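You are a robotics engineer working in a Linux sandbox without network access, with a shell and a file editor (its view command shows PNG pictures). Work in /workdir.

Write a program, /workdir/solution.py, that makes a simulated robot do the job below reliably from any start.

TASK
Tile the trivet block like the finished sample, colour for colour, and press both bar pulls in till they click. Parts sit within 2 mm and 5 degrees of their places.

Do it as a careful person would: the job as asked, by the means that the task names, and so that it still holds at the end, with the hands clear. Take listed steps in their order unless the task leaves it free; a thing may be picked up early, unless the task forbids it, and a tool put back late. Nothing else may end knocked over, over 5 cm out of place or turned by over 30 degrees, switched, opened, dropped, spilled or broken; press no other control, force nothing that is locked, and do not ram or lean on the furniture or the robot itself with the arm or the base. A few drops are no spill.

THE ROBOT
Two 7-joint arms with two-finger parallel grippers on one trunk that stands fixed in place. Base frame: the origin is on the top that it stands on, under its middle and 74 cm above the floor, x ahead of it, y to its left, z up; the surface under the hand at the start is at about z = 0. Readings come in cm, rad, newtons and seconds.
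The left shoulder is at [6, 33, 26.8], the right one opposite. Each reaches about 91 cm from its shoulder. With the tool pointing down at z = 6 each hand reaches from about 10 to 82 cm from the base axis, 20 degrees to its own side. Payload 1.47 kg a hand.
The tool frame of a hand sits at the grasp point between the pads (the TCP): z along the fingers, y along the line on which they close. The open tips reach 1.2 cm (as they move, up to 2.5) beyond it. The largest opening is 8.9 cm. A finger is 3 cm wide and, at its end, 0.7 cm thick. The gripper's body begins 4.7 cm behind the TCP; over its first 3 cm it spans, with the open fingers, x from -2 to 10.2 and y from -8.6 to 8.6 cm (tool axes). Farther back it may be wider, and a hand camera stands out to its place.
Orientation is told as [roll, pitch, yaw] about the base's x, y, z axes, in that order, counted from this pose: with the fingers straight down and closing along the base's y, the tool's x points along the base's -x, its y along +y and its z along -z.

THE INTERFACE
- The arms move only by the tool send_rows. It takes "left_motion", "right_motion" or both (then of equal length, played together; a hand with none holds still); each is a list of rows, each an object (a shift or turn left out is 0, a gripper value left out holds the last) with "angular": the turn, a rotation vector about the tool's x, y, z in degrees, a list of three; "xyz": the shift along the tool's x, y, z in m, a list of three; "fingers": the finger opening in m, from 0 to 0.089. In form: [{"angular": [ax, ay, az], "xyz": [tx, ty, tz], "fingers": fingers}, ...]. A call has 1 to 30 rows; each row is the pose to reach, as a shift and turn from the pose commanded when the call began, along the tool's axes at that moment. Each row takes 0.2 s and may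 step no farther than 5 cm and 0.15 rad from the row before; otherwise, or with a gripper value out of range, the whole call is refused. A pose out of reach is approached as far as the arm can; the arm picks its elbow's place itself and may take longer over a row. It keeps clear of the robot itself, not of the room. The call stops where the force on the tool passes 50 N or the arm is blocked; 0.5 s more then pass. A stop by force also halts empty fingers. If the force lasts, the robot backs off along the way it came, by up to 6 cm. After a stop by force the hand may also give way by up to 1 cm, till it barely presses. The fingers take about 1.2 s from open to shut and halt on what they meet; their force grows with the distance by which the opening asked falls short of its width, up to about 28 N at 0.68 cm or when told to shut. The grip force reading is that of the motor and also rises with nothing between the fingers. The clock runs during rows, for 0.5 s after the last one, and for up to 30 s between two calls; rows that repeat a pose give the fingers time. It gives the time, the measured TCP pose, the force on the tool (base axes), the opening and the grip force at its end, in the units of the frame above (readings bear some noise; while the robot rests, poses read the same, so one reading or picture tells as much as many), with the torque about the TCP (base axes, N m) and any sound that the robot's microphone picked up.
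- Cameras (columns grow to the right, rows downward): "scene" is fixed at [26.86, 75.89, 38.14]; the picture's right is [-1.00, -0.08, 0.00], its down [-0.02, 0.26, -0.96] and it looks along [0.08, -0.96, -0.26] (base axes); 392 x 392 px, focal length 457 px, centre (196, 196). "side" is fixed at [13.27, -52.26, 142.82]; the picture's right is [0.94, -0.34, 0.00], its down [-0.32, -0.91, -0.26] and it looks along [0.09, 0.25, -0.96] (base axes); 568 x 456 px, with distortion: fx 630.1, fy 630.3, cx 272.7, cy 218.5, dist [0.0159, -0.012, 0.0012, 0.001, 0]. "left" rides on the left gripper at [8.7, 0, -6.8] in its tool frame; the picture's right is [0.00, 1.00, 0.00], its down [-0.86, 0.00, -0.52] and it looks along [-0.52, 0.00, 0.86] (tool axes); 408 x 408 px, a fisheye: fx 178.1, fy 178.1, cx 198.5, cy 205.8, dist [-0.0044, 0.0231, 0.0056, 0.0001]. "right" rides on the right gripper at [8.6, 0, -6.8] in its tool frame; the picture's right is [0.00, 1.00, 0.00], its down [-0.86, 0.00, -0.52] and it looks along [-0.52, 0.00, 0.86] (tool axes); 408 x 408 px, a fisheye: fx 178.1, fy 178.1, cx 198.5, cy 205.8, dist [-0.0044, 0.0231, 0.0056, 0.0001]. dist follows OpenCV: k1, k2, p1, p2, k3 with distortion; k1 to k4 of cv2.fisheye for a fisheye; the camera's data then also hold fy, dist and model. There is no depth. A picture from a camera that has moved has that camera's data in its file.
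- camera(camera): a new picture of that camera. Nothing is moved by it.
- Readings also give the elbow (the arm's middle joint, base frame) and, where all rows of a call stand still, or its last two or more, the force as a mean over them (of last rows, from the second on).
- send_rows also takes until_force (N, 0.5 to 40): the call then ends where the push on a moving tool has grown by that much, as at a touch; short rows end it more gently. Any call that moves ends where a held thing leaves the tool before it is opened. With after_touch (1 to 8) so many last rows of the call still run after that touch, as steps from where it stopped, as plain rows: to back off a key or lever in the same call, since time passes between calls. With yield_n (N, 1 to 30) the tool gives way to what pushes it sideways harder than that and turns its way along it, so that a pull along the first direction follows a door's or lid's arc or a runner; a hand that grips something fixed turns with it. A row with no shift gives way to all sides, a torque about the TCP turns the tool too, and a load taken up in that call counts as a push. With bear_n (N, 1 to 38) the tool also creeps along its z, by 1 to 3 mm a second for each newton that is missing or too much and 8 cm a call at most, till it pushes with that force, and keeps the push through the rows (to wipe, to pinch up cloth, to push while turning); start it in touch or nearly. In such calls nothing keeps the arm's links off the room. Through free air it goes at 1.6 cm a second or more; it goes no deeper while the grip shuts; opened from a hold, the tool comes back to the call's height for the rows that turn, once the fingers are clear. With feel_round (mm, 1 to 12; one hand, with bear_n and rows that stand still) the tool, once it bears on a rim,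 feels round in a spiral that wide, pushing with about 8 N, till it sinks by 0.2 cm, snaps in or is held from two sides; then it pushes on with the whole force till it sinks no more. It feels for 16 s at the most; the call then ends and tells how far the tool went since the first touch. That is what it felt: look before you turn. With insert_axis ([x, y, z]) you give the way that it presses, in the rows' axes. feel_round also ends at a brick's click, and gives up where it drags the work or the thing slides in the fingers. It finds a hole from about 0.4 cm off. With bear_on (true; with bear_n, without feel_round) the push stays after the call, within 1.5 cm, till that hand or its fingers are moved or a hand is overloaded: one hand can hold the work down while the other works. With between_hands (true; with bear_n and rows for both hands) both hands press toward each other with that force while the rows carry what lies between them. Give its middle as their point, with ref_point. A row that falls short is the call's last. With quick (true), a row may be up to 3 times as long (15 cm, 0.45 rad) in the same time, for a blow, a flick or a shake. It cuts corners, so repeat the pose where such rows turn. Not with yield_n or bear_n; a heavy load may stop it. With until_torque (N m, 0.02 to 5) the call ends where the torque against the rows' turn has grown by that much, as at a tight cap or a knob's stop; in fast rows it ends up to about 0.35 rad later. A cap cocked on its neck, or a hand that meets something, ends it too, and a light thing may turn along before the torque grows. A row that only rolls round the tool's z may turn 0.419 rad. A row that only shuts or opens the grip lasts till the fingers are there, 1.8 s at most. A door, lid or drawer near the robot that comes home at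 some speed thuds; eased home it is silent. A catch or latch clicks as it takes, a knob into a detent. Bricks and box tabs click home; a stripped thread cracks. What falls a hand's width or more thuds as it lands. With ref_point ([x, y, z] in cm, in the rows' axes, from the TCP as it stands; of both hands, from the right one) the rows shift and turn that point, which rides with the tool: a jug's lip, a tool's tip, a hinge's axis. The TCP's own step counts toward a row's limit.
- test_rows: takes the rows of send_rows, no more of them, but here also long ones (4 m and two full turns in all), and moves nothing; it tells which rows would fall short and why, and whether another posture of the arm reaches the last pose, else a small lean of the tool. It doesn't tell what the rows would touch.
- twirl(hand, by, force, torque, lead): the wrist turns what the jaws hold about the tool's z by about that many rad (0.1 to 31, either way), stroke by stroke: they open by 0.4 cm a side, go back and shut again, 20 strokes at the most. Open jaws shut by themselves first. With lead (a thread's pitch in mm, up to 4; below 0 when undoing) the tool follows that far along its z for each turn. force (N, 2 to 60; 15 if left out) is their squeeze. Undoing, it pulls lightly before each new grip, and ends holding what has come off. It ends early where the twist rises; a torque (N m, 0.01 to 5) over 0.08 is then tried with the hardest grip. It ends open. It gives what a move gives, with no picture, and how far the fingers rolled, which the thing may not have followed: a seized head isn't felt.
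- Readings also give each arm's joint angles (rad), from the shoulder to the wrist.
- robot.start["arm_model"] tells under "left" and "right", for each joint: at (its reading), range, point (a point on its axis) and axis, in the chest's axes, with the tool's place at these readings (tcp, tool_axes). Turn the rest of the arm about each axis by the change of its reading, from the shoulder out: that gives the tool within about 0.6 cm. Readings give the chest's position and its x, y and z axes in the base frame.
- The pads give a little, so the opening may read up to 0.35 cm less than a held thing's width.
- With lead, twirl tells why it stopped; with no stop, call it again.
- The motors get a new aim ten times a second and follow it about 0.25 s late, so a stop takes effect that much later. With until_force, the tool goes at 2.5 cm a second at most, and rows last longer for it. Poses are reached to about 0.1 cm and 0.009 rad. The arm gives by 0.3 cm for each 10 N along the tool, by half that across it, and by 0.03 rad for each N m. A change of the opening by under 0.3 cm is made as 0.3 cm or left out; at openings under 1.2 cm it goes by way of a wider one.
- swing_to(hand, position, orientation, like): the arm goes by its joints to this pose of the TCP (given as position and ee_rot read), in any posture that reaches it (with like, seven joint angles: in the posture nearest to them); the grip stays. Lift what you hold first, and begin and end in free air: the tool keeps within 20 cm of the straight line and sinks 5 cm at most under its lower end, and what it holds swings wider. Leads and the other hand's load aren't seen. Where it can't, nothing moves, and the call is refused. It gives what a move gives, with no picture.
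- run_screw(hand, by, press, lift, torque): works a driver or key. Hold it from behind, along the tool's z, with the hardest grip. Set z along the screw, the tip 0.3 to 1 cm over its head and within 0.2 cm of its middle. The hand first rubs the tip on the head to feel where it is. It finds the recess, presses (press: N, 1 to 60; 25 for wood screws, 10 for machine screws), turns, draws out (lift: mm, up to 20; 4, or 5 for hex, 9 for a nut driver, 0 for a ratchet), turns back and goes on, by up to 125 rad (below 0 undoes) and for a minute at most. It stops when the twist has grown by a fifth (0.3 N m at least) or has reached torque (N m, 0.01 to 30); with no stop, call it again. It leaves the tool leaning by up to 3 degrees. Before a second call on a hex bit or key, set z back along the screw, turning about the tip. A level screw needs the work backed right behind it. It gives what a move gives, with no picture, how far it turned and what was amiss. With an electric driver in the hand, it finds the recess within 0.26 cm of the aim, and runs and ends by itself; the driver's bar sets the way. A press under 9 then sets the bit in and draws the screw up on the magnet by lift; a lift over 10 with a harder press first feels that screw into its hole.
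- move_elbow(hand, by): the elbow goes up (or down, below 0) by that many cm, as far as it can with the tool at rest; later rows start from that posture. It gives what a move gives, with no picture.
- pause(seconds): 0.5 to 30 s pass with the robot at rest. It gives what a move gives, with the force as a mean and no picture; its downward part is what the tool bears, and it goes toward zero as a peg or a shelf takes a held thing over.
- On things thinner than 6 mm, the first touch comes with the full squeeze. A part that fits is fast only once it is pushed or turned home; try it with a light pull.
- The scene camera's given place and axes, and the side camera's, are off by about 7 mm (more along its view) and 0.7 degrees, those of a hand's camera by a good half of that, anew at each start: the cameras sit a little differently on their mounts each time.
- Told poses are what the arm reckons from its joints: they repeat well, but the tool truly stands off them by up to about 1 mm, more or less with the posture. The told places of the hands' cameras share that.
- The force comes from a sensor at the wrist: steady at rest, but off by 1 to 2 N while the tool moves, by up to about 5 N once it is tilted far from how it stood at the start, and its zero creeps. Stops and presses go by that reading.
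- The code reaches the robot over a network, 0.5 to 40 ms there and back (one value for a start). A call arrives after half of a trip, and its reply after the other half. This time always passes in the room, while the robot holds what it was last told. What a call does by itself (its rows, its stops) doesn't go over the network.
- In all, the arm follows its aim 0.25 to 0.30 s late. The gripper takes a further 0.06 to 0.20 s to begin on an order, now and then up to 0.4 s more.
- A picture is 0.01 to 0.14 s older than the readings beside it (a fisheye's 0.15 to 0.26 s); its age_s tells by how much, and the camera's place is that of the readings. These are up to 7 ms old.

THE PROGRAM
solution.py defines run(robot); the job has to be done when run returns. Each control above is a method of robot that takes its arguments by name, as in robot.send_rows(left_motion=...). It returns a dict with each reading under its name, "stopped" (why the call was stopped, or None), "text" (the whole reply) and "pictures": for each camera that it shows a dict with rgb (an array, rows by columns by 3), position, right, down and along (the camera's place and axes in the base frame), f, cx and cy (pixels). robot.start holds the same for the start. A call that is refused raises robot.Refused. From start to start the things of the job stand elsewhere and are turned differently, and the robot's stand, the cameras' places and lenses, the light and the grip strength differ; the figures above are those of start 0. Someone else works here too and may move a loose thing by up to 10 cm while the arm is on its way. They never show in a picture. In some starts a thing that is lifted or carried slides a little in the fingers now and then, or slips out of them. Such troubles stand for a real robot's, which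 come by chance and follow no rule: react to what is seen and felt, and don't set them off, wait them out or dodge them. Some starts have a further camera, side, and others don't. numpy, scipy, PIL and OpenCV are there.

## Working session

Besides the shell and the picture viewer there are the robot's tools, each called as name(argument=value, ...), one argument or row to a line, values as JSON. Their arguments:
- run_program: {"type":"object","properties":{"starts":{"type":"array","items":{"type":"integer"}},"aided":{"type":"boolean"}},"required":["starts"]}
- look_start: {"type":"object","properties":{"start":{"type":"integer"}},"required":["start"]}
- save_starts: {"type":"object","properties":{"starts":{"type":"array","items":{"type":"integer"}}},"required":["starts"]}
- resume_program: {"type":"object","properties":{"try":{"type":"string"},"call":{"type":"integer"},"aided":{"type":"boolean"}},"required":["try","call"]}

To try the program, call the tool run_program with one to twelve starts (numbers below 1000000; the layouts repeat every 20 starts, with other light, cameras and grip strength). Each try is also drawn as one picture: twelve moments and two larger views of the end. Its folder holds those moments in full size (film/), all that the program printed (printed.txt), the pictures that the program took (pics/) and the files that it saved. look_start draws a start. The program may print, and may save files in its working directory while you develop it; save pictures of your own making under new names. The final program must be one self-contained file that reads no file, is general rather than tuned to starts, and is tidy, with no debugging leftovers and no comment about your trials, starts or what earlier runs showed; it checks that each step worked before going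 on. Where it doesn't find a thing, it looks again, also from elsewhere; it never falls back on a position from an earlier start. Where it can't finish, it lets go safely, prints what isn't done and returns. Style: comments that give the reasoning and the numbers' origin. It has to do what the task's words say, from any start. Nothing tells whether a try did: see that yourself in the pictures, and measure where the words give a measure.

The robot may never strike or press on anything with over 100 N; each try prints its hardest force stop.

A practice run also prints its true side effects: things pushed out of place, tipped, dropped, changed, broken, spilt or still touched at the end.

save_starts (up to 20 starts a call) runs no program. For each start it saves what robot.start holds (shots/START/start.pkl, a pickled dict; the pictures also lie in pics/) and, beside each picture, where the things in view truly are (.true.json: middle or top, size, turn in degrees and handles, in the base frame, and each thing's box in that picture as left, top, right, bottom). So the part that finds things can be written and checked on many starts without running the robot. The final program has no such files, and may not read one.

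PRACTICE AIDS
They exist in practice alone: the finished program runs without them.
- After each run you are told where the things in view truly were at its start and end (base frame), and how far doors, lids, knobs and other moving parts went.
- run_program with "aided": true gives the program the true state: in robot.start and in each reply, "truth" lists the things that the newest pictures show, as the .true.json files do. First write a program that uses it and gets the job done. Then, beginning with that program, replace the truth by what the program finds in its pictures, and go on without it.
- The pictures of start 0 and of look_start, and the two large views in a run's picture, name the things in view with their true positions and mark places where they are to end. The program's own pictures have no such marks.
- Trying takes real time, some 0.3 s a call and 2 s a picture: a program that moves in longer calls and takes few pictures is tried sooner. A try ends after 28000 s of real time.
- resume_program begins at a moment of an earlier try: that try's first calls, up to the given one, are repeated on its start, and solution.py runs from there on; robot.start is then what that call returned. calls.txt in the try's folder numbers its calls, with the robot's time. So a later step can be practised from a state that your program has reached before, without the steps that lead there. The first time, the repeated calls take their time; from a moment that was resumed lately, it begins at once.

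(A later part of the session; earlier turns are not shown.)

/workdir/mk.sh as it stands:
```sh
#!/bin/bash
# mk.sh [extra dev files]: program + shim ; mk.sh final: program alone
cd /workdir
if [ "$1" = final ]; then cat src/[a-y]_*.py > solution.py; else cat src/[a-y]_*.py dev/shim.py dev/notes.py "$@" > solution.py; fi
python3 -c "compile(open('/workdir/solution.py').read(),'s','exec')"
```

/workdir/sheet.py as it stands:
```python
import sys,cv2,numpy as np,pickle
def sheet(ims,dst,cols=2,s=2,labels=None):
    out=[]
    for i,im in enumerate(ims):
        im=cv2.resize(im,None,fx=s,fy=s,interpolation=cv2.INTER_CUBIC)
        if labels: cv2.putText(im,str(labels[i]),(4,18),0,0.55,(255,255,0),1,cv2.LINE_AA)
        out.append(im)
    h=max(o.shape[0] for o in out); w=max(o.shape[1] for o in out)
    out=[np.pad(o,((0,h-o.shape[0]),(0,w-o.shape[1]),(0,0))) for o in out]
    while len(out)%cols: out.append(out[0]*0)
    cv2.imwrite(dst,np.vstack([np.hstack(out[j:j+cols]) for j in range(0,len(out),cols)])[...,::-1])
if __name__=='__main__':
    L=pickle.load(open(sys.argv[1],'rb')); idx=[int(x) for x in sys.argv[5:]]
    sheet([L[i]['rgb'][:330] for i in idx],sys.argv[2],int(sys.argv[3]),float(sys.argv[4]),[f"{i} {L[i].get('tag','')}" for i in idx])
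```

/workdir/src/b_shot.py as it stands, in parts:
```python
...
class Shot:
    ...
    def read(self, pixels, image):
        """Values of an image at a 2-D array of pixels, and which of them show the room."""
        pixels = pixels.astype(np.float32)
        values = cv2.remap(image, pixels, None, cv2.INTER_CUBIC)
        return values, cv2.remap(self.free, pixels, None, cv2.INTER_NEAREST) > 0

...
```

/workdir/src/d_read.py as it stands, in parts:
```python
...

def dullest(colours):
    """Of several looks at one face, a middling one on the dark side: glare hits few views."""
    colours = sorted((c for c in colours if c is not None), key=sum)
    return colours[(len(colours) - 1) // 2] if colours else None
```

```bash
cd /workdir && cat src/e_arm.py src/f_job.py
```

```text
# ---------------------------------------------------------------- the arm

class Arm:
    """Moves one hand by poses in the base frame.

    Rows count from the commanded pose, but they are worked out from the measured
    one, so each call also takes out the error that the one before left."""

    def __init__(self, robot, side):
        self.robot, self.side = robot, side
        self.mount = np.zeros(6)
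        self.holding = None    # width of what is in the fingers
        self.note(robot.start)

    def note(self, reply):
        roll, pitch, yaw = np.degrees(reply[self.side + "_ee_rot"])
        self.angles = np.array([wrist_yaw(yaw), pitch, roll])
        self.pose = frame(*reply[self.side + "_position"], *self.angles)
        self.opening = reply[self.side + "_opening"]
        self.elbow = reply[self.side + "_elbow"]
        self.stopped = reply.get("stopped")
        self.text = reply.get("text") or ""
        if self.holding and (self.opening < self.holding - 0.4 or "left the tool" in (self.stopped or "")):
            self.holding = None
            raise Slipped("it slipped out of the fingers")

    def send(self, poses, opening=None, **options):
        rows = []
        for pose in poses:
            step = self.pose.inverse() * pose
            rows.append({"xyz": (TURN_OVER @ step.p / 100).tolist(),
                         "angular": (TURN_OVER @ Rotation.from_matrix(step.R).as_rotvec(degrees=True)).tolist()})
            if opening is not None:
                rows[-1]["fingers"] = opening / 100
        self.note(self.robot.send_rows(**{self.side + "_motion": rows}, **options))

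    def follow(self, *targets, opening=None, step=4.0, rest=0, **options):
        """Go through the targets on straight lines, `step` cm to a row, then stand for `rest` rows."""
        poses, start = [], np.concatenate([self.pose.p, self.angles])
        for target in targets:
            roll, pitch, yaw = Rotation.from_matrix(target.R).as_euler("xyz", degrees=True)
            end = np.array([*target.p, wrist_yaw(yaw), pitch, roll])
            way = end - start
            count = max(1, math.ceil(np.linalg.norm(way[:3]) / step), math.ceil(np.abs(way[3:]).sum() / 7))
            poses += [frame(*(start + way * k / count)) for k in range(1, count + 1)]
            start = end
        poses += poses[-1:] * rest
        while poses:
            self.send(poses[:30], opening, **options)
            poses = poses[30:]
            if self.stopped or (poses and np.linalg.norm(poses[0].p - self.pose.p) > 4.9):
                break

    def move(self, *targets, opening=None, step=4.0):
        """Go through free air and make sure of having arrived.

        A picture is up to 0.26 s old, so the hand rests two rows longer."""
        self.follow(*targets, opening=opening, step=step, rest=2)
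        for _ in range(2):
            if self.stopped:
                raise Setback("the arm was stopped on its way")
            if self.is_at(targets[-1], 0.6):
                return
            self.follow(targets[-1], rest=2)
        raise Setback("the arm does not reach there")

    def is_at(self, target, within):
        off = self.pose.inverse() * target
        return np.linalg.norm(off.p) < within and Rotation.from_matrix(off.R).magnitude() < within / 12

    def trim(self, target, within=0.07):
        """Work the joints' play of about 0.1 cm out of a pose."""
        for _ in range(3):
            if not self.is_at(target, within):
                self.follow(target, rest=1)

    def touch(self, target, force=3.0, step=0.15):
        """Creep toward a pose; True if something was met before it.

        At 0.15 cm a row the arm's lag of 0.3 s adds only a few newtons."""
        self.follow(target, step=step, until_force=force)
        return bool(self.stopped)

    def fingers(self, opening):
        self.holding = None
        self.send([self.pose], opening)

    def grip(self, width):
        """Shut on a thing of this width; False if something else, or nothing, is in the fingers."""
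        # The full squeeze comes 0.7 cm under the width; pads give by up to 0.35 cm.
        self.fingers(width - 0.9 if width > 2.1 else 0.0)
        if width - 0.35 < self.opening < width + 0.2:
            self.holding = width
        return bool(self.holding)

    def look(self):
        reply = self.robot.camera(camera=self.side)
        return Shot(reply["pictures"][self.side], self.pose, self.opening, self.mount)

    def raise_elbow(self):
        self.note(self.robot.move_elbow(hand=self.side, by=30))


def wrist_yaw(yaw):
    """The same yaw, counted within the wrist's range, which ends near +90 degrees."""
    return 90 - (90 - yaw) % 360


def handy(pose, period=180):
    """Of a thing's look-alike poses the one for which the camera points away from the easel and the robot."""
    turns = round((-80 - pose.yaw) / period)
    return pose * frame(yaw=turns * period)


def camera_over(point, z, yaw):
    """The upright hand pose at height z that has the camera straight over a point."""
    return frame(point[0], point[1], z, yaw) * frame(LENS)


def tip_reach(opening):
    """How far the fingertips end below the TCP: they swing up as they open."""
    return float(np.interp(opening, [3.2, 4.4, 6.5, 8.9], [TIP, 2.38, 2.0, 1.2]))


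# ---------------------------------------------------------------- the job

WIDE = 8.8                   # fingers out of the camera's way
GRIP_DEPTH = 0.45            # fingertips under a tile's top: they stay just over the ribs
TILE_IN_HAND = frame(z=GRIP_DEPTH - TIP)
BAR_IN_HAND = frame(z=-1.5)  # the bar lies 1 cm up the pads
CARRY = 5.7                  # TCP over the block: a held tile clears laid tiles and racked pulls
LOOKOUTS = [(38, -20), (38, 0), (38, -40), (50, -20), (28, -20)]    # spread over the right arm's reach


class Tile:
    def __init__(self, units, pose, colour):
        self.units, self.length = units, tile_length(units)
        self.pose = pose        # of its top face, where it was last seen or left
        self.colour = colour
        self.shape = TileShape(self.length)
        self.period = 90 if units == 1 else 180

    def footprint(self):
        return self.pose, self.length, TILE_WIDTH


def colour_distance(a, b):
    """Light and shade change brightness far more than hue, so hue weighs more."""
    difference = a - b
    return math.hypot(difference.mean(), 2.5 * np.linalg.norm(difference - difference.mean()))


def clearance(points, footprints):
    """The least level distance from the points to the rectangles; below 0 inside one."""
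    least = np.inf
    for pose, length, width in footprints:
        outside = np.abs(pose.levelled().local(points)[..., :2]) - [length / 2, width / 2]
        distance = np.linalg.norm(np.maximum(outside, 0), axis=-1) + np.minimum(outside.max(-1), 0)
        least = min(least, distance.min())
    return least


def area(pose, length, width):
    return pose(grid(np.linspace(-0.5, 0.5, 13) * length, np.linspace(-0.5, 0.5, 5) * width))


def well_seen(support, least=0.45, mean=0.75):
    return len(support) == 4 and min(support.values()) >= least and np.mean(list(support.values())) >= mean


class Job:
    def __init__(self, robot):
        self.robot = robot
        self.arm = Arm(robot, "right")
        self.block = None
        self.pockets, self.tiles = [], []
        self.pulls = []         # poses of the pulls that are still in the rack
        self.pulls_home = 0
        self.survey = []        # shots of the whole place
        self.spare_places = []  # places on the mat that tiles have stood on

    @property
    def mat(self):
        return self.block.p[2] - BLOCK[2]

    def height(self, over_block):
        return self.block.p[2] + over_block

    def loose_tiles(self, but=None):
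        return [p.tile for p in self.pockets if not p.filled and p.tile is not but]

    def obstacles(self, but=None):
        """Footprints of all that stands on the mat."""
        rack = [(pull, BAR_LENGTH + 3.5, 2.6) for pull in self.pulls]
        return [(self.block, *BLOCK[:2])] + rack + [tile.footprint() for tile in self.loose_tiles(but)]

    # ---- getting about

    def go(self, target, opening=None, step=4.0, via=()):
        """Up, across and down.  If the arm's posture falls short, mend that and go again."""
        arm = self.arm
        for mended in (False, True):
            level = max(target.p[2], self.height(CARRY) if self.block else 0)
            route = [arm.pose.at_height(level)] if arm.pose.p[2] < level - 0.5 else []
            route += [pose.at_height(level) for pose in via]
            route += [target.at_height(level)] if target.p[2] < level - 0.5 else []
            try:
                return arm.move(*route, target, opening=opening, step=step)
            except Setback as setback:
                if mended or isinstance(setback, Slipped):
                    raise
                self.mend_posture()

    def mend_posture(self):
        """Near the shoulder the elbow swings out and stays there, which cuts the reach to the left.

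        It can be raised again where the arm is half stretched."""
        arm = self.arm
        level = max(arm.pose.p[2], 14.0)
        arm.follow(arm.pose.at_height(level), frame(32, -12, level, -90))
        arm.raise_elbow()

    def look_from(self, pose, opening=WIDE):
        self.go(pose, opening)
        return self.arm.look()

    def look_over(self, x, y, z, turn=0.0):
        """A shot from over a point of the block's frame, the TCP z over the block."""
        return self.look_from(camera_over(self.block([x, y, 0]), self.height(z), self.block.yaw + turn))

    def looks(self, views):
        """Shots from those of the hand poses that the arm reaches."""
        shots = []
        for pose in views:
            try:
                shots.append(self.look_from(pose))
            except Setback:
                continue
        return shots

    def over_block(self, x, y, z, turn=0.0):
        return camera_over(self.block([x, y, 0]), self.height(z), self.block.yaw + turn)

    def feel_height(self, pose, slack):
        """The height of the surface at a pose, by the shut fingertips; None if there is none within `slack`."""
        hand = pose * frame(z=TIP)
        self.arm.move(hand * frame(z=slack), opening=0.0)
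        touched = self.arm.touch(hand * frame(z=-slack), force=4.0)
        return self.arm.pose.p[2] - TIP if touched else None

    # ---- first looks

    def park_left_arm(self):
        left = Arm(self.robot, "left")
        left.follow(frame(30, 42, max(left.pose.p[2], 30)))    # ahead of its own shoulder

    def find_block(self, height):
        """The block's rough pose, from high up."""
        for x, y in LOOKOUTS:
            for shot in self.looks([frame(x, y, 25)]):
                hits = find_rectangles([shot], np.array([x - 5, y, height]), 36, [BLOCK[:2]], 0.3, False, 3)
                for _, _, pose in hits:
                    pose, support = fit(BlockShape(), pose, [shot], (1, 1, 1, 2, 2, 3), (5, 3, 2))
                    if len(support) == 5 and min(support.values()) > 0.5:
                        self.survey.append(shot)
                        return handy(pose.levelled().at_height(height))
        raise GiveUp("the block was not found")

    def calibrate(self):
        """Fit the camera's mount and the block's pose together.

        Turning the hand turns the mount's error with it, which tells the two
        apart.  Height is the one thing that this leaves open, so it is felt."""
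        self.block = self.find_block(MAT_HEIGHT + BLOCK[2])
        shots = self.looks([self.over_block(*view) for view in (
            (0, 4, 11, 90), (0, -3, 9, 90), (0, 4, 9, -90), (-8, 0, 13), (-5, 3, 8), (5, -2, 9))])
        if len(shots) < 4:
            raise GiveUp("the block is out of the arm's reach")
        self.survey += shots
        mount_slack = (0.4, 0.4, 0.4, 0.6, 0.6, 0.6)
        self.block, _ = fit(BlockShape(), self.block, shots, (1, 1, 0, 0, 0, 3), (10, 6, 3), mount_slack)
        margin = self.block * frame(-HOLE[0], yaw=0)
        self.go(margin.at_height(self.height(CARRY)), 0.0)
        top = self.feel_height(margin, 1.2)
        if top is None:
            raise GiveUp("the block's top was not felt where it was seen")
        self.block, support = fit(BlockShape(), self.block.at_height(top), shots,
                                  (1, 1, 0, 0, 0, 3), (4, 2, 2), mount_slack)
        if min(support.values(), default=0) < 0.7:
            raise Setback("the pictures of the block do not agree")
        self.pockets = read_pockets(shots, self.block)
        if not self.pockets or max(pocket.units for pocket in self.pockets) > 4:
            raise Setback("the block's ribs could not be read")

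    def read_sample(self):
        """The colour over each pocket, from three sides, since the glaze glares."""
        table = self.mat - MAT_HEIGHT
        lookouts = [frame(x + 5, y, 25, pitch=-25) for x, y in LOOKOUTS]
        for lookout in lookouts:
            for shot in self.looks([lookout]):
                score, pose = find_sample(shot, self.pockets, table)
                if score < 0.25:
                    continue
                x, y, z = pose.p
                shots = self.looks([frame(x - 10, y + side, z + 14, pitch=-33) for side in (-10, 0, 10)])
                score, pose = fit_sample(shots or [shot], self.pockets, pose)
                for pocket in self.pockets:
                    face = pose * pocket.place.at_height(0)
                    pocket.colour = dullest(s.colour(face, tile_length(pocket.units)) for s in shots + [shot])
                if score > 0.35 and all(pocket.colour is not None for pocket in self.pockets):
                    self.sample = pose
                    return
        raise GiveUp("the sample was not found")

    def take_stock(self):
        """Find the loose tiles beside the block and give each pocket the one of its length and colour."""
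        lengths = sorted({pocket.units for pocket in self.pockets})
        sizes = [(tile_length(units), TILE_WIDTH) for units in lengths]
        shots, hits = [], []
        for places in ([(22, 3), (33, 8), (-22, 8), (-33, 3)], [(-42, 6), (-28, -4), (0, 14), (28, 15), (42, 6)]):
            for shot in self.looks([self.over_block(x, y, 13) for x, y in places]):
                shots.append(shot)
                below = shot.eye.at_height(self.mat + TILE_HEIGHT).p
                for score, k, pose in find_rectangles([shot], below, 17, sizes):
                    if score > 0.15 and clearance(area(pose, *sizes[k]), [(self.block, *BLOCK[:2])]) > -0.3:
                        pose, support = fit(TileShape(sizes[k][0]), pose, [shot], (0.3, 0.3, 0, 0, 0, 4), (2.5, 1.5))
                        if well_seen(support, 0.0, 0.6):
                            hits.append((score + np.mean(list(support.values())), lengths[k], pose))
            tiles = []
            for _, units, pose in sorted(hits, key=lambda hit: -hit[0]):
                length = tile_length(units)
                if clearance(area(pose, length, TILE_WIDTH), [tile.footprint() for tile in tiles]) > -0.4:
                    near = [shot for shot in shots if apart(shot.eye, pose) < 20]
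                    colour = dullest(shot.colour(pose, length) for shot in near)
                    if colour is not None:
                        tiles.append(Tile(units, pose, colour))
            if self.match(tiles):
                self.spare_places = [pocket.tile.pose for pocket in self.pockets]
                return
        raise Setback("the loose tiles do not match the sample")

    def match(self, tiles):
        """Pair pockets and tiles.  The easel stands in other light, so one tint for all is allowed."""
        if len(tiles) < len(self.pockets):
            return False
        tint = np.zeros(3)
        for _ in range(3):
            cost = np.array([[colour_distance(pocket.colour + tint, tile.colour) if tile.units == pocket.units else 9.0
                              for tile in tiles] for pocket in self.pockets])
            rows, columns = linear_sum_assignment(cost ** 2)
            tint = np.median([tiles[c].colour - self.pockets[r].colour for r, c in zip(rows, columns)], 0)
        for r, c in zip(rows, columns):
            self.pockets[r].tile = tiles[c]
        self.match_cost = cost[rows, columns]
        return cost[rows, columns].max() < 0.5    # two different glazes are 0.6 or more apart

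    def check_block(self, shot):
        """Follow the block if the shot shows that it is no longer where it was."""
        seen, support = fit(BlockShape(), self.block, [shot], (0.2, 0.2, 0, 0, 0, 0.5), (4, 2))
        here = self.block.local(shot.hand.p)
        if np.mean(list(support.values()) or [0]) > 0.6 and np.linalg.norm(seen(here) - shot.hand.p) < 0.3:
            # A close look also holds this posture's error of about 0.1 cm, but is itself no better: take the mean.
            return frame(*(seen.p + self.block.p) / 2, (seen.yaw + self.block.yaw) / 2)
        return None

    def find_block_again(self):
        """Measure the block anew; what is laid in it goes with it."""
        before = self.block
        for searched in (False, True):
            shots = self.looks([self.over_block(*view) for view in ((-8, 0, 13), (3, 0, 11))])
            if shots:
                pose, support = fit(BlockShape(), self.block, shots, (1, 1, 0, 0, 0, 3), (8, 4, 2))
                if len(support) == 5 and min(support.values()) > 0.5:
                    self.block = pose
                    break
            if searched:
                raise GiveUp("the block was lost")
            self.block = self.find_block(before.p[2])
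        if angle_between(self.block, before, 360) > 90:
            self.block = self.block * frame(yaw=180)
        for pocket in self.pockets:
            if pocket.filled:
                pocket.tile.pose = self.block * pocket.place

    # ---- tiles

    def sight(self, tile):
        """Look straight down on a tile, where no side face blurs its outline; search for it if it is gone."""
        pose = handy(tile.pose, tile.period)
        shot = self.look_from(camera_over(pose.p, max(self.height(CARRY), pose.p[2] + 7), pose.yaw), 3.8)
        seen, support = fit(tile.shape, pose, [shot], (0.3, 0.3, 0, 0, 0, 3), (5, 2.5, 1.5))
        if well_seen(support) and pose.tilt < 3:
            tile.pose = seen
            return shot
        return None

    def search(self, tile):
        raise GiveUp("search not written")

    def pick(self, tile):
        """Grip a tile and lift it.  Gives its pose in the hand."""
        arm = self.arm
        hand = handy(tile.pose, tile.period) * TILE_IN_HAND.inverse()
        opening = 3.8
        self.go(hand * frame(z=1.2), opening)
        arm.trim(hand * frame(z=1.2), 0.12)
        if arm.touch(hand, force=4.0, step=0.3) or not arm.is_at(hand, 0.3):
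            raise Setback("the fingers did not get down beside it")
        gripped_at = arm.pose
        if not arm.grip(TILE_WIDTH):
            arm.fingers(opening)
            raise Setback("the fingers did not shut on it")
        held = gripped_at.inverse() * handy(tile.pose, tile.period)
        return frame(held.p[0], 0, held.p[2])    # the pads centre it and square it up

    def measure_held(self, tile, held, shot):
        """Where the tile is in the fingers now, or None.  It can only slide along the pads."""
        best = (0.0, None)
        for slide in (0.0, *np.arange(0.25, 1.8, 0.25), *-np.arange(0.25, 1.8, 0.25)):
            pose, support = fit(tile.shape, shot.hand * held * frame(slide), [shot], (0.2, 0.05, 0.1, 0, 2, 0), (3, 1.5))
            score = support.get(0, 0) + support.get(1, 0) - 0.3 * abs(slide)
            if score > best[0]:
                best = (score, shot.hand.inverse() * pose)
            if slide == 0 and score > 1.5:
                break
        return best[1] if best[0] >= 1.0 else None

    def place(self, tile, held, pocket):
        """Carry a tile to its pocket, lower it by touch and let go."""
        arm = self.arm
        # It travels along a row of laid tiles or along its own: fallen there, it can be gripped again.
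        lane = pocket.place.p[1] - (PITCH if pocket.row % 2 else 0)
        start = self.block.local(arm.pose.p)[0]
        via = [self.block * frame(x, lane) for x in (start, pocket.place.p[0])]
        hover = frame(z=1.45)    # the tile's underside 0.45 cm over its neighbours
        self.go(hover * self.block * pocket.place * held.inverse(), step=2.5, via=via)
        shot = arm.look()
        seen = self.measure_held(tile, held, shot)
        if seen is None:
            raise Setback("it is not clear how it lies in the fingers")
        shot.hide((shot.hand * seen)(corners((-tile.length / 2 - 0.2, tile.length / 2 + 0.2), (-1.3, 1.3), (0, -1.1))))
        block = self.check_block(shot)
        if block is None:
            self.find_block_again()
            raise Setback("the block was not where it had been")
        slide = seen.p[0] - held.p[0]
        held = frame(held.p[0] + (slide if abs(slide) > 0.15 else slide / 2), 0, held.p[2])
        hand = block * pocket.place * held.inverse()
        arm.trim(hover * hand)
        arm.touch(frame(z=-0.4) * hand)
        tile.pose = self.block * pocket.place
        self.let_go()

    def let_go(self):
        self.arm.fingers(self.arm.opening + 0.8)
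        self.arm.move(frame(z=1.5) * self.arm.pose)

    def lay(self, pocket):
        tile = pocket.tile
        for _ in range(3):
            try:
                if self.sight(tile) is None:
                    self.search(tile)
                held = self.pick(tile)
                self.place(tile, held, pocket)
                top = self.feel_height(self.block * pocket.place, 0.9)
                shot = self.sight(tile)
                dbg('laid', top - self.height(1), shot is not None, (self.block * pocket.place).local(tile.pose.p))
                pocket.filled = True
                return
            except Setback as setback:
                print(f"{pocket}: {setback}")

    def do(self):
        self.park_left_arm()
        self.calibrate()
        self.read_sample()
        self.take_stock()
        for pocket in sorted(self.pockets, key=lambda pocket: (pocket.row % 2, pocket.row)):
            self.lay(pocket)


def run(robot):
    job = Job(robot)
    job.do()
```

```bash
cd /workdir && cat dev/shim.py dev/notes.py dev/x1.py dev/off.py
```

```text
# ======== development shim (not part of the program) ========
import pickle as _pk, builtins as _bi, traceback as _tb, time as _time
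np.set_printoptions(precision=2, suppress=True, linewidth=200)
_LOG, _OUT, _ST = [], open('dbg.txt', 'w'), {'t': 0, 'truth': None, 'arm': None, 'tag': ''}
def dbg(*a):
    _bi.print('%6.1f' % _ST['t'], *[('%.2f' % x if isinstance(x, (float, np.floating)) else '(%s y%.1f t%.1f)' % (x.p, x.yaw, x.tilt) if isinstance(x, Pose) else {k: round(float(v), 2) for k, v in x.items()} if isinstance(x, dict) else x) for x in a], file=_OUT, flush=True)
def print(*a):
    dbg('PRINT', *a); _bi.print(*a)
def truth_near(p, units=None):
    N = {1: 'square tile', 2: 'short tile', 3: 'medium tile', 4: 'long tile'}
    T = [t for t in _ST['truth'] or [] if 'tile' in t['name'] and (units is None or t['name'] == N[units])]
    return min(T, key=lambda t: np.linalg.norm(np.array(t['centre']) + [0, 0, .5] - p)) if T else None
def terr(pose, units):
    t = truth_near(pose.p, units)
    return 'err %s dyaw %.1f tilt %s' % (pose.p - np.array(t['centre']) - [0, 0, .5], (pose.yaw - t['yaw'] + 45) % 90 - 45, t['tilt']) if t else ''
class _Proxy:
    def __init__(s, r): s._r = r; s.start = r.start; s.Refused = r.Refused; s.n = 0; _ST['truth'] = r.start.get('truth')
    def __getattr__(s, k):
        def f(**kw):
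            r = getattr(s._r, k)(**kw); s.n += 1; _ST['n'] = s.n
            _ST['t'] = r.get('t', _ST['t']); _ST['truth'] = r.get('truth', _ST['truth'])
            if 'right_force' in r: _ST['f'] = r['right_force']
            heard = [l for l in r['text'].split('\n') if 'heard' in l]
            if heard: dbg('   HEARD', heard, [x for x in r if 'hear' in x or 'sound' in x])
            if r.get('stopped') and 'changed by as much' not in r['stopped']: dbg('   STOPPED', r['stopped'][:160])
            return r
        return f
_look = Arm.look
def _look2(self):
    reply = self.robot.camera(camera=self.side); pic = dict(reply['pictures'][self.side])
    pic.update(p=self.pose.p.copy(), R=self.pose.R @ TURN_OVER, opening=self.opening, mount=self.mount.copy(), t=_ST['t'], call=_ST['n'],
               tag='/'.join(f.name for f in _tb.extract_stack()[:-1] if f.name in Job.__dict__ and f.name not in ('do', 'look_from', 'looks')), reply={'truth': reply.get('truth')})
    if _ST.get('job') and _ST['job'].block: pic['block'] = (_ST['job'].block.p, _ST['job'].block.R)
    _LOG.append(pic)
    shot = Shot(reply['pictures'][self.side], self.pose, self.opening, self.mount); shot.index = len(_LOG) - 1
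    return shot
Arm.look = _look2
def after(cls, name, note):
    old = getattr(cls, name)
    def new(self, *a, **k):
        try: r = old(self, *a, **k)
        except (Setback, GiveUp) as e:
            dbg('  ', name, 'raised', repr(e)); raise
        note(self, r, *a, **k); return r
    setattr(cls, name, new)
def before(cls, name, note):
    old = getattr(cls, name)
    def new(self, *a, **k):
        note(self, *a, **k); return old(self, *a, **k)
    setattr(cls, name, new)
_run = run
before(Job, '__init__', lambda s, r: _ST.update(job=s))
def run(robot):
    t0 = _time.process_time()
    try: (globals().get('experiment') or _run)(_Proxy(robot))
    except Exception:
        dbg(_tb.format_exc()); _bi.print(_tb.format_exc()[-700:])
    finally:
        dbg('END calls', _ST.get('n'), 'pics', len(_LOG), 'cpu', _time.process_time() - t0)
        _pk.dump(_LOG, open('log.pkl', 'wb'))
after(Job, 'calibrate', lambda s, r: dbg('block', s.block, s.arm.mount * [1, 1, 1, 57, 57, 57], [int(p.units) for p in s.pockets], [(t['centre'], t['yaw']) for t in _ST['truth'] or [] if 'block' in t['name']]))
after(Job, 'read_sample', lambda s, r: dbg('sample', s.sample))
after(Job, 'match', lambda s, r, tiles: dbg('match', r, len(tiles), getattr(s, 'match_cost', None)))
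before(Job, 'lay', lambda s, p: dbg('---', str(p), np.exp(p.colour).round(), np.exp(p.tile.colour).round(), p.tile.pose, 'call', _ST['n']))
after(Job, 'sight', lambda s, r, t: dbg('   sight', r is not None, len(_LOG) - 1, t.pose, terr(t.pose, t.units)))
after(Job, 'pick', lambda s, r, t: dbg('   pick', r, s.arm.opening, terr(s.arm.pose * r, t.units)))
after(Job, 'measure_held', lambda s, r, t, h, sh: dbg('   held', sh.index, r, terr(sh.hand * r, t.units) if r else '', 'prior', terr(sh.hand * h, t.units)))
after(Job, 'check_block', lambda s, r, sh: dbg('   blockcheck', r and 2 * (r(s.block.local(sh.hand.p)) - sh.hand.p)[:2], r and 2 * (r.yaw - s.block.yaw)))
before(Job, 'let_go', lambda s: dbg('   let_go', s.arm.pose, 'over block', s.arm.pose.p[2] - s.block.p[2], _ST['f']))
before(Job, 'mend_posture', lambda s: dbg('   mend', s.arm.pose, s.arm.elbow))
def experiment(robot):
    job = Job(robot); arm = job.arm
    job.park_left_arm(); job.calibrate(); job.read_sample(); job.take_stock()
    which = round(robot.start['right_position'][0], 1)
    def T(tile):
        t = truth_near(tile.pose.p, tile.units); return t['centre'], t['yaw'], t['tilt']
    def drag(tile, shift, force):
        top = job.feel_height(tile.pose.levelled(), 0.9)
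        a = arm.pose; n = max(2, math.ceil(np.linalg.norm(shift) / 0.15))
        arm.send([a] * 2 + [frame(*(np.array(shift) * k / n)) * a for k in range(1, n + 1)] + [frame(*shift) * a] * 2, bear_n=force)
        dbg('drag', shift, force, 'top', top - job.block.p[2], 'hand', arm.pose.p - a.p, _ST['f'], T(tile))
        arm.move(frame(z=1.5) * arm.pose)
    P = {(p.row, i): p for r in range(5) for i, p in enumerate([q for q in job.pockets if q.row == r])}
    if which > 42.9:    # start 0: tiles
        t = P[1, 1].tile; job.sight(t); dbg(T(t))
        for force, dx in ((4, -1.5), (10, 1.5)):
            job.go(t.pose.at_height(7), 0.0); drag(t, [dx, 0, 0], force); t.pose = frame(*T(t)[0][:2], t.pose.p[2], T(t)[1])
        for key, off in (((2, 1), frame(0, .35)), ((2, 2), frame(.4, 0)), ((0, 0), frame(0, 0, 0, 7)), ((2, 0), frame(.35, .35)), ((0, 1), frame()), ((1, 1), frame(0, .55)), ((1, 2), frame(0, -.33)), ((1, 0), frame(.7, 0)), ((4, 0), frame(0, -.9))):
            p = P[key]; t = p.tile; true = p.place; job.sight(t); held = job.pick(t); p.place = true * off
            job.place(t, held, p); p.place = true; goal = job.block * true
            dbg('SET', key, off, 'goal', goal, T(t))
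            for k in range(2):
                job.go(goal.at_height(job.height(CARRY)), 0.0)
                top = job.feel_height(goal, 1.4) - goal.p[2]; t.pose = frame(*T(t)[0][:2], goal.p[2], T(t)[1])
                job.sight(t); rel = goal.p - t.pose.p; dbg('  top', top, 'rel', rel, T(t))
                if top < 0.15: break
                job.go(goal.at_height(job.height(CARRY)), 0.0); drag(t, [rel[0] * 1.3, rel[1] * 1.3, 0], 5)
            p.filled = True
    else:
        bar = job.block * frame(8.55, 14.5, 1.65)
        for dx in (0, -7, 7):
            shot = job.look_from(camera_over(bar([dx, 0, 0]), job.height(9), bar.yaw), 3.0)
            f, sup = fit(BarShape(), bar, [shot], (.4, .4, 0, 0, 0, 3), (5, 2.5, 1.5)); dbg('bar', job.block.local(f.p), f, sup)
            if dx == 0: seen = f
        hand = seen * BAR_IN_HAND.inverse(); job.go(hand * frame(z=2.5), 3.0); arm.trim(hand * frame(z=2.5)); arm.touch(hand, 4, .3); dbg('grip', arm.grip(1.16), arm.pose, _ST['f'])
        held = frame((arm.pose.inverse() * seen).p[0], 0, -1.5)
        seat = job.block * frame(HOLE[0], 0, BAR_HOME, 90); home = seat * held.inverse()
        arm.move(arm.pose.at_height(14), home.at_height(14), frame(z=3) * home); shot = arm.look()
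        f, sup = fit(BarShape(), shot.hand * held, [shot], (.3, .05, 0, 0, 0, 0), (5, 2.5, 1.5)); dbg('held', held, shot.hand.inverse() * f, sup)
        for off in (frame(0, 1), frame(), frame(.1), frame(-.1), frame(0, .1), frame(0, -.1), frame(.2), frame(-.2), frame(0, .2), frame(0, -.2), frame(.3), frame(-.3), frame(0, .3), frame(yaw=2), frame(yaw=-2)):
            h = home * off; arm.move(frame(z=3) * arm.pose) if arm.pose.p[2] < home.p[2] + 2 else 0
            arm.move(frame(z=2.6) * h); arm.trim(frame(z=2.6) * h, .04); a = arm.pose
            arm.touch(frame(z=-.3) * h, 4); dbg('try', off, 'from', home.inverse() * a, 'to', home.inverse() * arm.pose, _ST['f'])
        arm.move(frame(z=2.6) * arm.pose); arm.move(frame(z=2.6) * home); arm.trim(frame(z=2.6) * home); arm.touch(frame(z=-.3) * home, 8); dbg('in', home.inverse() * arm.pose)
        arm.fingers(3.0); arm.move(frame(z=3) * arm.pose)
        top = job.block * frame(HOLE[0], 0, BAR_HOME + BAR_RADIUS); job.go(top.at_height(12), 0.0)
        dbg('top', job.feel_height(top, 1.0) - top.p[2])
        for force in (12, 20, 28, 36):
            arm.send([arm.pose] * 8, bear_n=force); dbg('bear', force, arm.pose.p[2] - TIP - top.p[2], arm.pose, arm.opening, _ST['f'])
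        dbg('top', job.feel_height(top, 1.0) - top.p[2])
        for dx in (0, -6.8, 6.8):
            shot = job.look_from(camera_over(seat([dx, 0, 0]), job.height(10), 0), 3.0)
            f, sup = fit(BarShape(), seat, [shot], (.4, .4, 0, 0, 0, 3), (5, 2.5, 1.5)); dbg('bar', seat.local(f.p), f, sup)
import sys,pickle,glob,time,os
sys.path.insert(0,'/workdir')
src=''.join(open(f).read() for f in sorted(glob.glob('/workdir/src/[a-y]_*.py')))
exec(compile(src,'sol','exec'))
from sheet import sheet
np.set_printoptions(precision=3,suppress=True,linewidth=170)
def load(d):
    L=pickle.load(open(f'/workdir/runs/{d}/log.pkl','rb')); mount=np.zeros(6)
    return L,mount,(lambda i: Shot(L[i],Pose(L[i]['p'],L[i]['R']@TURN_OVER),L[i]['opening'],mount))
def draw(shot,items,s=2,mask=True):
    im=np.clip(shot.rgb,0,255).astype(np.uint8).copy()
    if mask: im[shot.free==0]=im[shot.free==0]//2+np.array([50,0,0],np.uint8)
    im=cv2.resize(im[:330],None,fx=s,fy=s,interpolation=cv2.INTER_CUBIC)
    for P in items:
        for u in shot.project(np.asarray(P).reshape(-1,3)):
            cv2.circle(im,(int(round((u[0]+.5)*s-.5)),int(round((u[1]+.5)*s-.5))),0 if s<3 else 1,(0,255,255),-1)
    return im
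R5=[f'005_start{s}' for s in (1,2,3,5,7,8,11,12)]
def load2(d):
    L,mount,S=load(d); mount[:]=L[-1]['mount']; return L,mount,S
NAME={'square tile':1,'short tile':2,'medium tile':3,'long tile':4}
def tiles_true(l): return [(NAME[t['name']],frame(*t['centre'][:2],t['centre'][2]+.5,t['yaw']),t) for t in l['reply']['truth'] or [] if t['name'] in NAME]
def rs(sup): return {k:round(float(v),2) for k,v in sup.items()}
```

View /workdir/start0/pics/000_side.png

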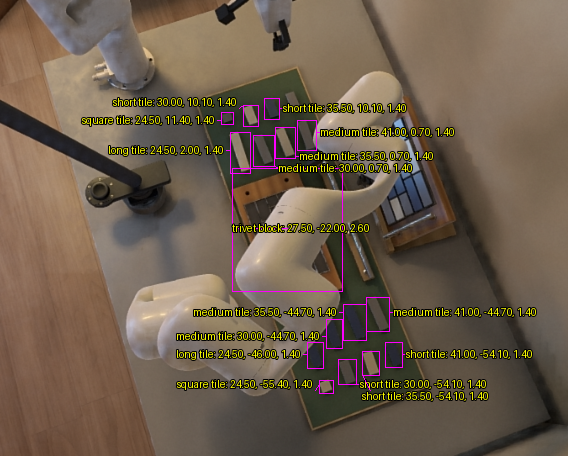

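```bash
cd /workdir && python3 - <<'E'
import re
p='src/d_read.py'; s=open(p).read()
old=s[s.index('def dullest'):]
new='''def dullest(colours):
    """Of several looks at one face the darkest, since glare only ever adds light."""
    return min((colour for colour in colours if colour is not None), key=sum, default=None)
'''
open(p,'w').write(s.replace(old,new))
E
cat dev/o13.py; cat dev/o12.py; cat sheet.py; ./mk.sh dev/x1.py
```

```text
from off import *
ims=[]
for d in ('008_start0','008_start3'):
    L,mount,S=load2(d)
    ims+=[L[i]['rgb'][60:300,60:350] for i in (7,8,9,10)]
sheet(ims,'/workdir/v/a.png',4,1.6)
for d in ('007_start15','007_start7','007_start2','007_start4','008_start0'):
    L,mount,S=load2(d); b=Pose(*L[-1]['block']); t0=time.time()
    for idx in ((0,),(0,1,3,7)):
        H=find_rectangles([S(i) for i in idx],b.p+[0,0,-1.5],38,[(30.2,2.4)],cell=0.2,plain=False,most=20)
        H=[h for h in H if clearance(area(h[2],30,2.4),[(b,30,16)])>1]
        print(d,[(round(h[0],2),b.local(h[2].p)[:2].round(1).tolist(),round(h[2].yaw)) for h in H[:4]],round(time.time()-t0,1))
from off import *
for d in ('007_start15','007_start7','007_start2','007_start4'):
    L,mount,S=load2(d); b=Pose(*L[-1]['block']); t0=time.time()
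    for idx in ((0,1,2,3,4,5,6,7),(0,1,3,4,5,7,13)):
        H=find_rectangles([S(i) for i in idx],b.p+[0,0,1.65],26,[(13.6,1.16)],cell=0.14,plain=False,most=40)
        H=[h for h in H if clearance(area(h[2],13.6,1.2),[(b,30,16)])>2.5]
        print(d,[(round(h[0],2),b.local(h[2].p)[:2].round(1).tolist(),round(h[2].yaw)) for h in H[:5]],round(time.time()-t0,1))
import sys,cv2,numpy as np,pickle
def sheet(ims,dst,cols=2,s=2,labels=None):
    out=[]
    for i,im in enumerate(ims):
        im=cv2.resize(im,None,fx=s,fy=s,interpolation=cv2.INTER_CUBIC)
        if labels: cv2.putText(im,str(labels[i]),(4,18),0,0.55,(255,255,0),1,cv2.LINE_AA)
        out.append(im)
    h=max(o.shape[0] for o in out); w=max(o.shape[1] for o in out)
    out=[np.pad(o,((0,h-o.shape[0]),(0,w-o.shape[1]),(0,0))) for o in out]
    while len(out)%cols: out.append(out[0]*0)
    cv2.imwrite(dst,np.vstack([np.hstack(out[j:j+cols]) for j in range(0,len(out),cols)])[...,::-1])
if __name__=='__main__':
    L=pickle.load(open(sys.argv[1],'rb')); idx=[int(x) for x in sys.argv[5:]]
    sheet([L[i]['rgb'][:330] for i in idx],sys.argv[2],int(sys.argv[3]),float(sys.argv[4]),[f"{i} {L[i].get('tag','')}" for i in idx])
```

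run_program(
  starts=[0],
  aided=true,
)

```text
start 0: the program ran to its end; ended at 395 s after 254 calls; force stops 0; side effects: none; picture: runs/009_start0/film.png
truly, at the start (base frame, cm): trivet block middle [27.5, -22.0, 2.6], turned -90.0 degrees; long tile middle [24.5, -46.0, 1.4], turned -89.0 degrees; square tile middle [24.5, -55.4, 1.4], turned -90.0 degrees; long tile middle [24.5, 2.0, 1.4], turned -92.0 degrees; square tile middle [24.5, 11.4, 1.4], turned -90.0 degrees; medium tile middle [30.0, -44.7, 1.4], turned -92.0 degrees; short tile middle [30.0, -54.1, 1.4], turned -91.0 degrees; medium tile middle [30.0, 0.7, 1.4], turned -88.0 degrees; short tile middle [30.0, 10.1, 1.4], turned -90.0 degrees; medium tile middle [35.5, -44.7, 1.4], turned -88.0 degrees; short tile middle [35.5, -54.1, 1.4], turned -92.0 degrees; medium tile middle [35.5, 0.7, 1.4], turned -89.0 degrees; short tile middle [35.5, 10.1, 1.4], turned -91.0 degrees; medium tile middle [41.0, -44.7, 1.4], turned -88.0 degrees; short tile middle [41.0, -54.1, 1.4], turned -91.0 degrees; medium tile middle [41.0, 0.7, 1.4], turned -92.0 degrees
truly, at the end (base frame, cm): trivet block middle [27.5, -22.0, 2.6], turned -90.0 degrees; long tile middle [25.1, -22.0, 4.6], turned -90.0 degrees; square tile middle [27.8, -12.9, 4.6], turned -95.0 degrees; long tile middle [24.5, 2.0, 1.4], turned -92.0 degrees; square tile middle [24.5, 11.4, 1.4], turned -90.0 degrees; medium tile middle [22.3, -15.5, 4.9], turned -83.0 degrees; short tile middle [30.0, -54.1, 1.4], turned -91.0 degrees; medium tile middle [27.8, -18.0, 4.6], turned -90.0 degrees; short tile middle [24.9, -29.8, 4.4], turned -90.0 degrees; medium tile middle [35.5, -44.7, 1.4], turned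 -88.0 degrees; short tile middle [22.3, -21.9, 4.4], turned -90.0 degrees; medium tile middle [35.5, 0.7, 1.4], turned -89.0 degrees; short tile middle [35.5, 10.1, 1.4], turned -91.0 degrees; medium tile middle [41.0, -44.7, 1.4], turned -88.0 degrees; short tile middle [27.5, -24.6, 4.4], turned -90.0 degrees; medium tile middle [41.0, 0.7, 1.4], turned -92.0 degrees
*shift) * a] * 2, bear_n=force)
    ~~~~~~~~^^^^^^^^^^^^^^^^^^^^^^^^^^^^^^^^^^^^^^^^^^^^^^^^^^^^^^^^^^^^^^^^^^^^^^^^^^^^^^^^^^^^^^^^^^^^^^^^^^^^^^^^^^^^^^^^^^^^
  File "solution.py", line 552, in send
    self.note(self.robot.send_rows(**{self.side + "_motion": rows}, **options))
              ~~~~~~~~~~~~~~~~~~~~^^^^^^^^^^^^^^^^^^^^^^^^^^^^^^^^^^^^^^^^^^^^
  File "solution.py", line 1024, in f
    r = getattr(s._r, k)(**kw); s.n += 1; _ST['n'] = s.n
           ~~~~~~~~~~~~^^
Refused: the rows must be a list of 1 to 30 entries
```

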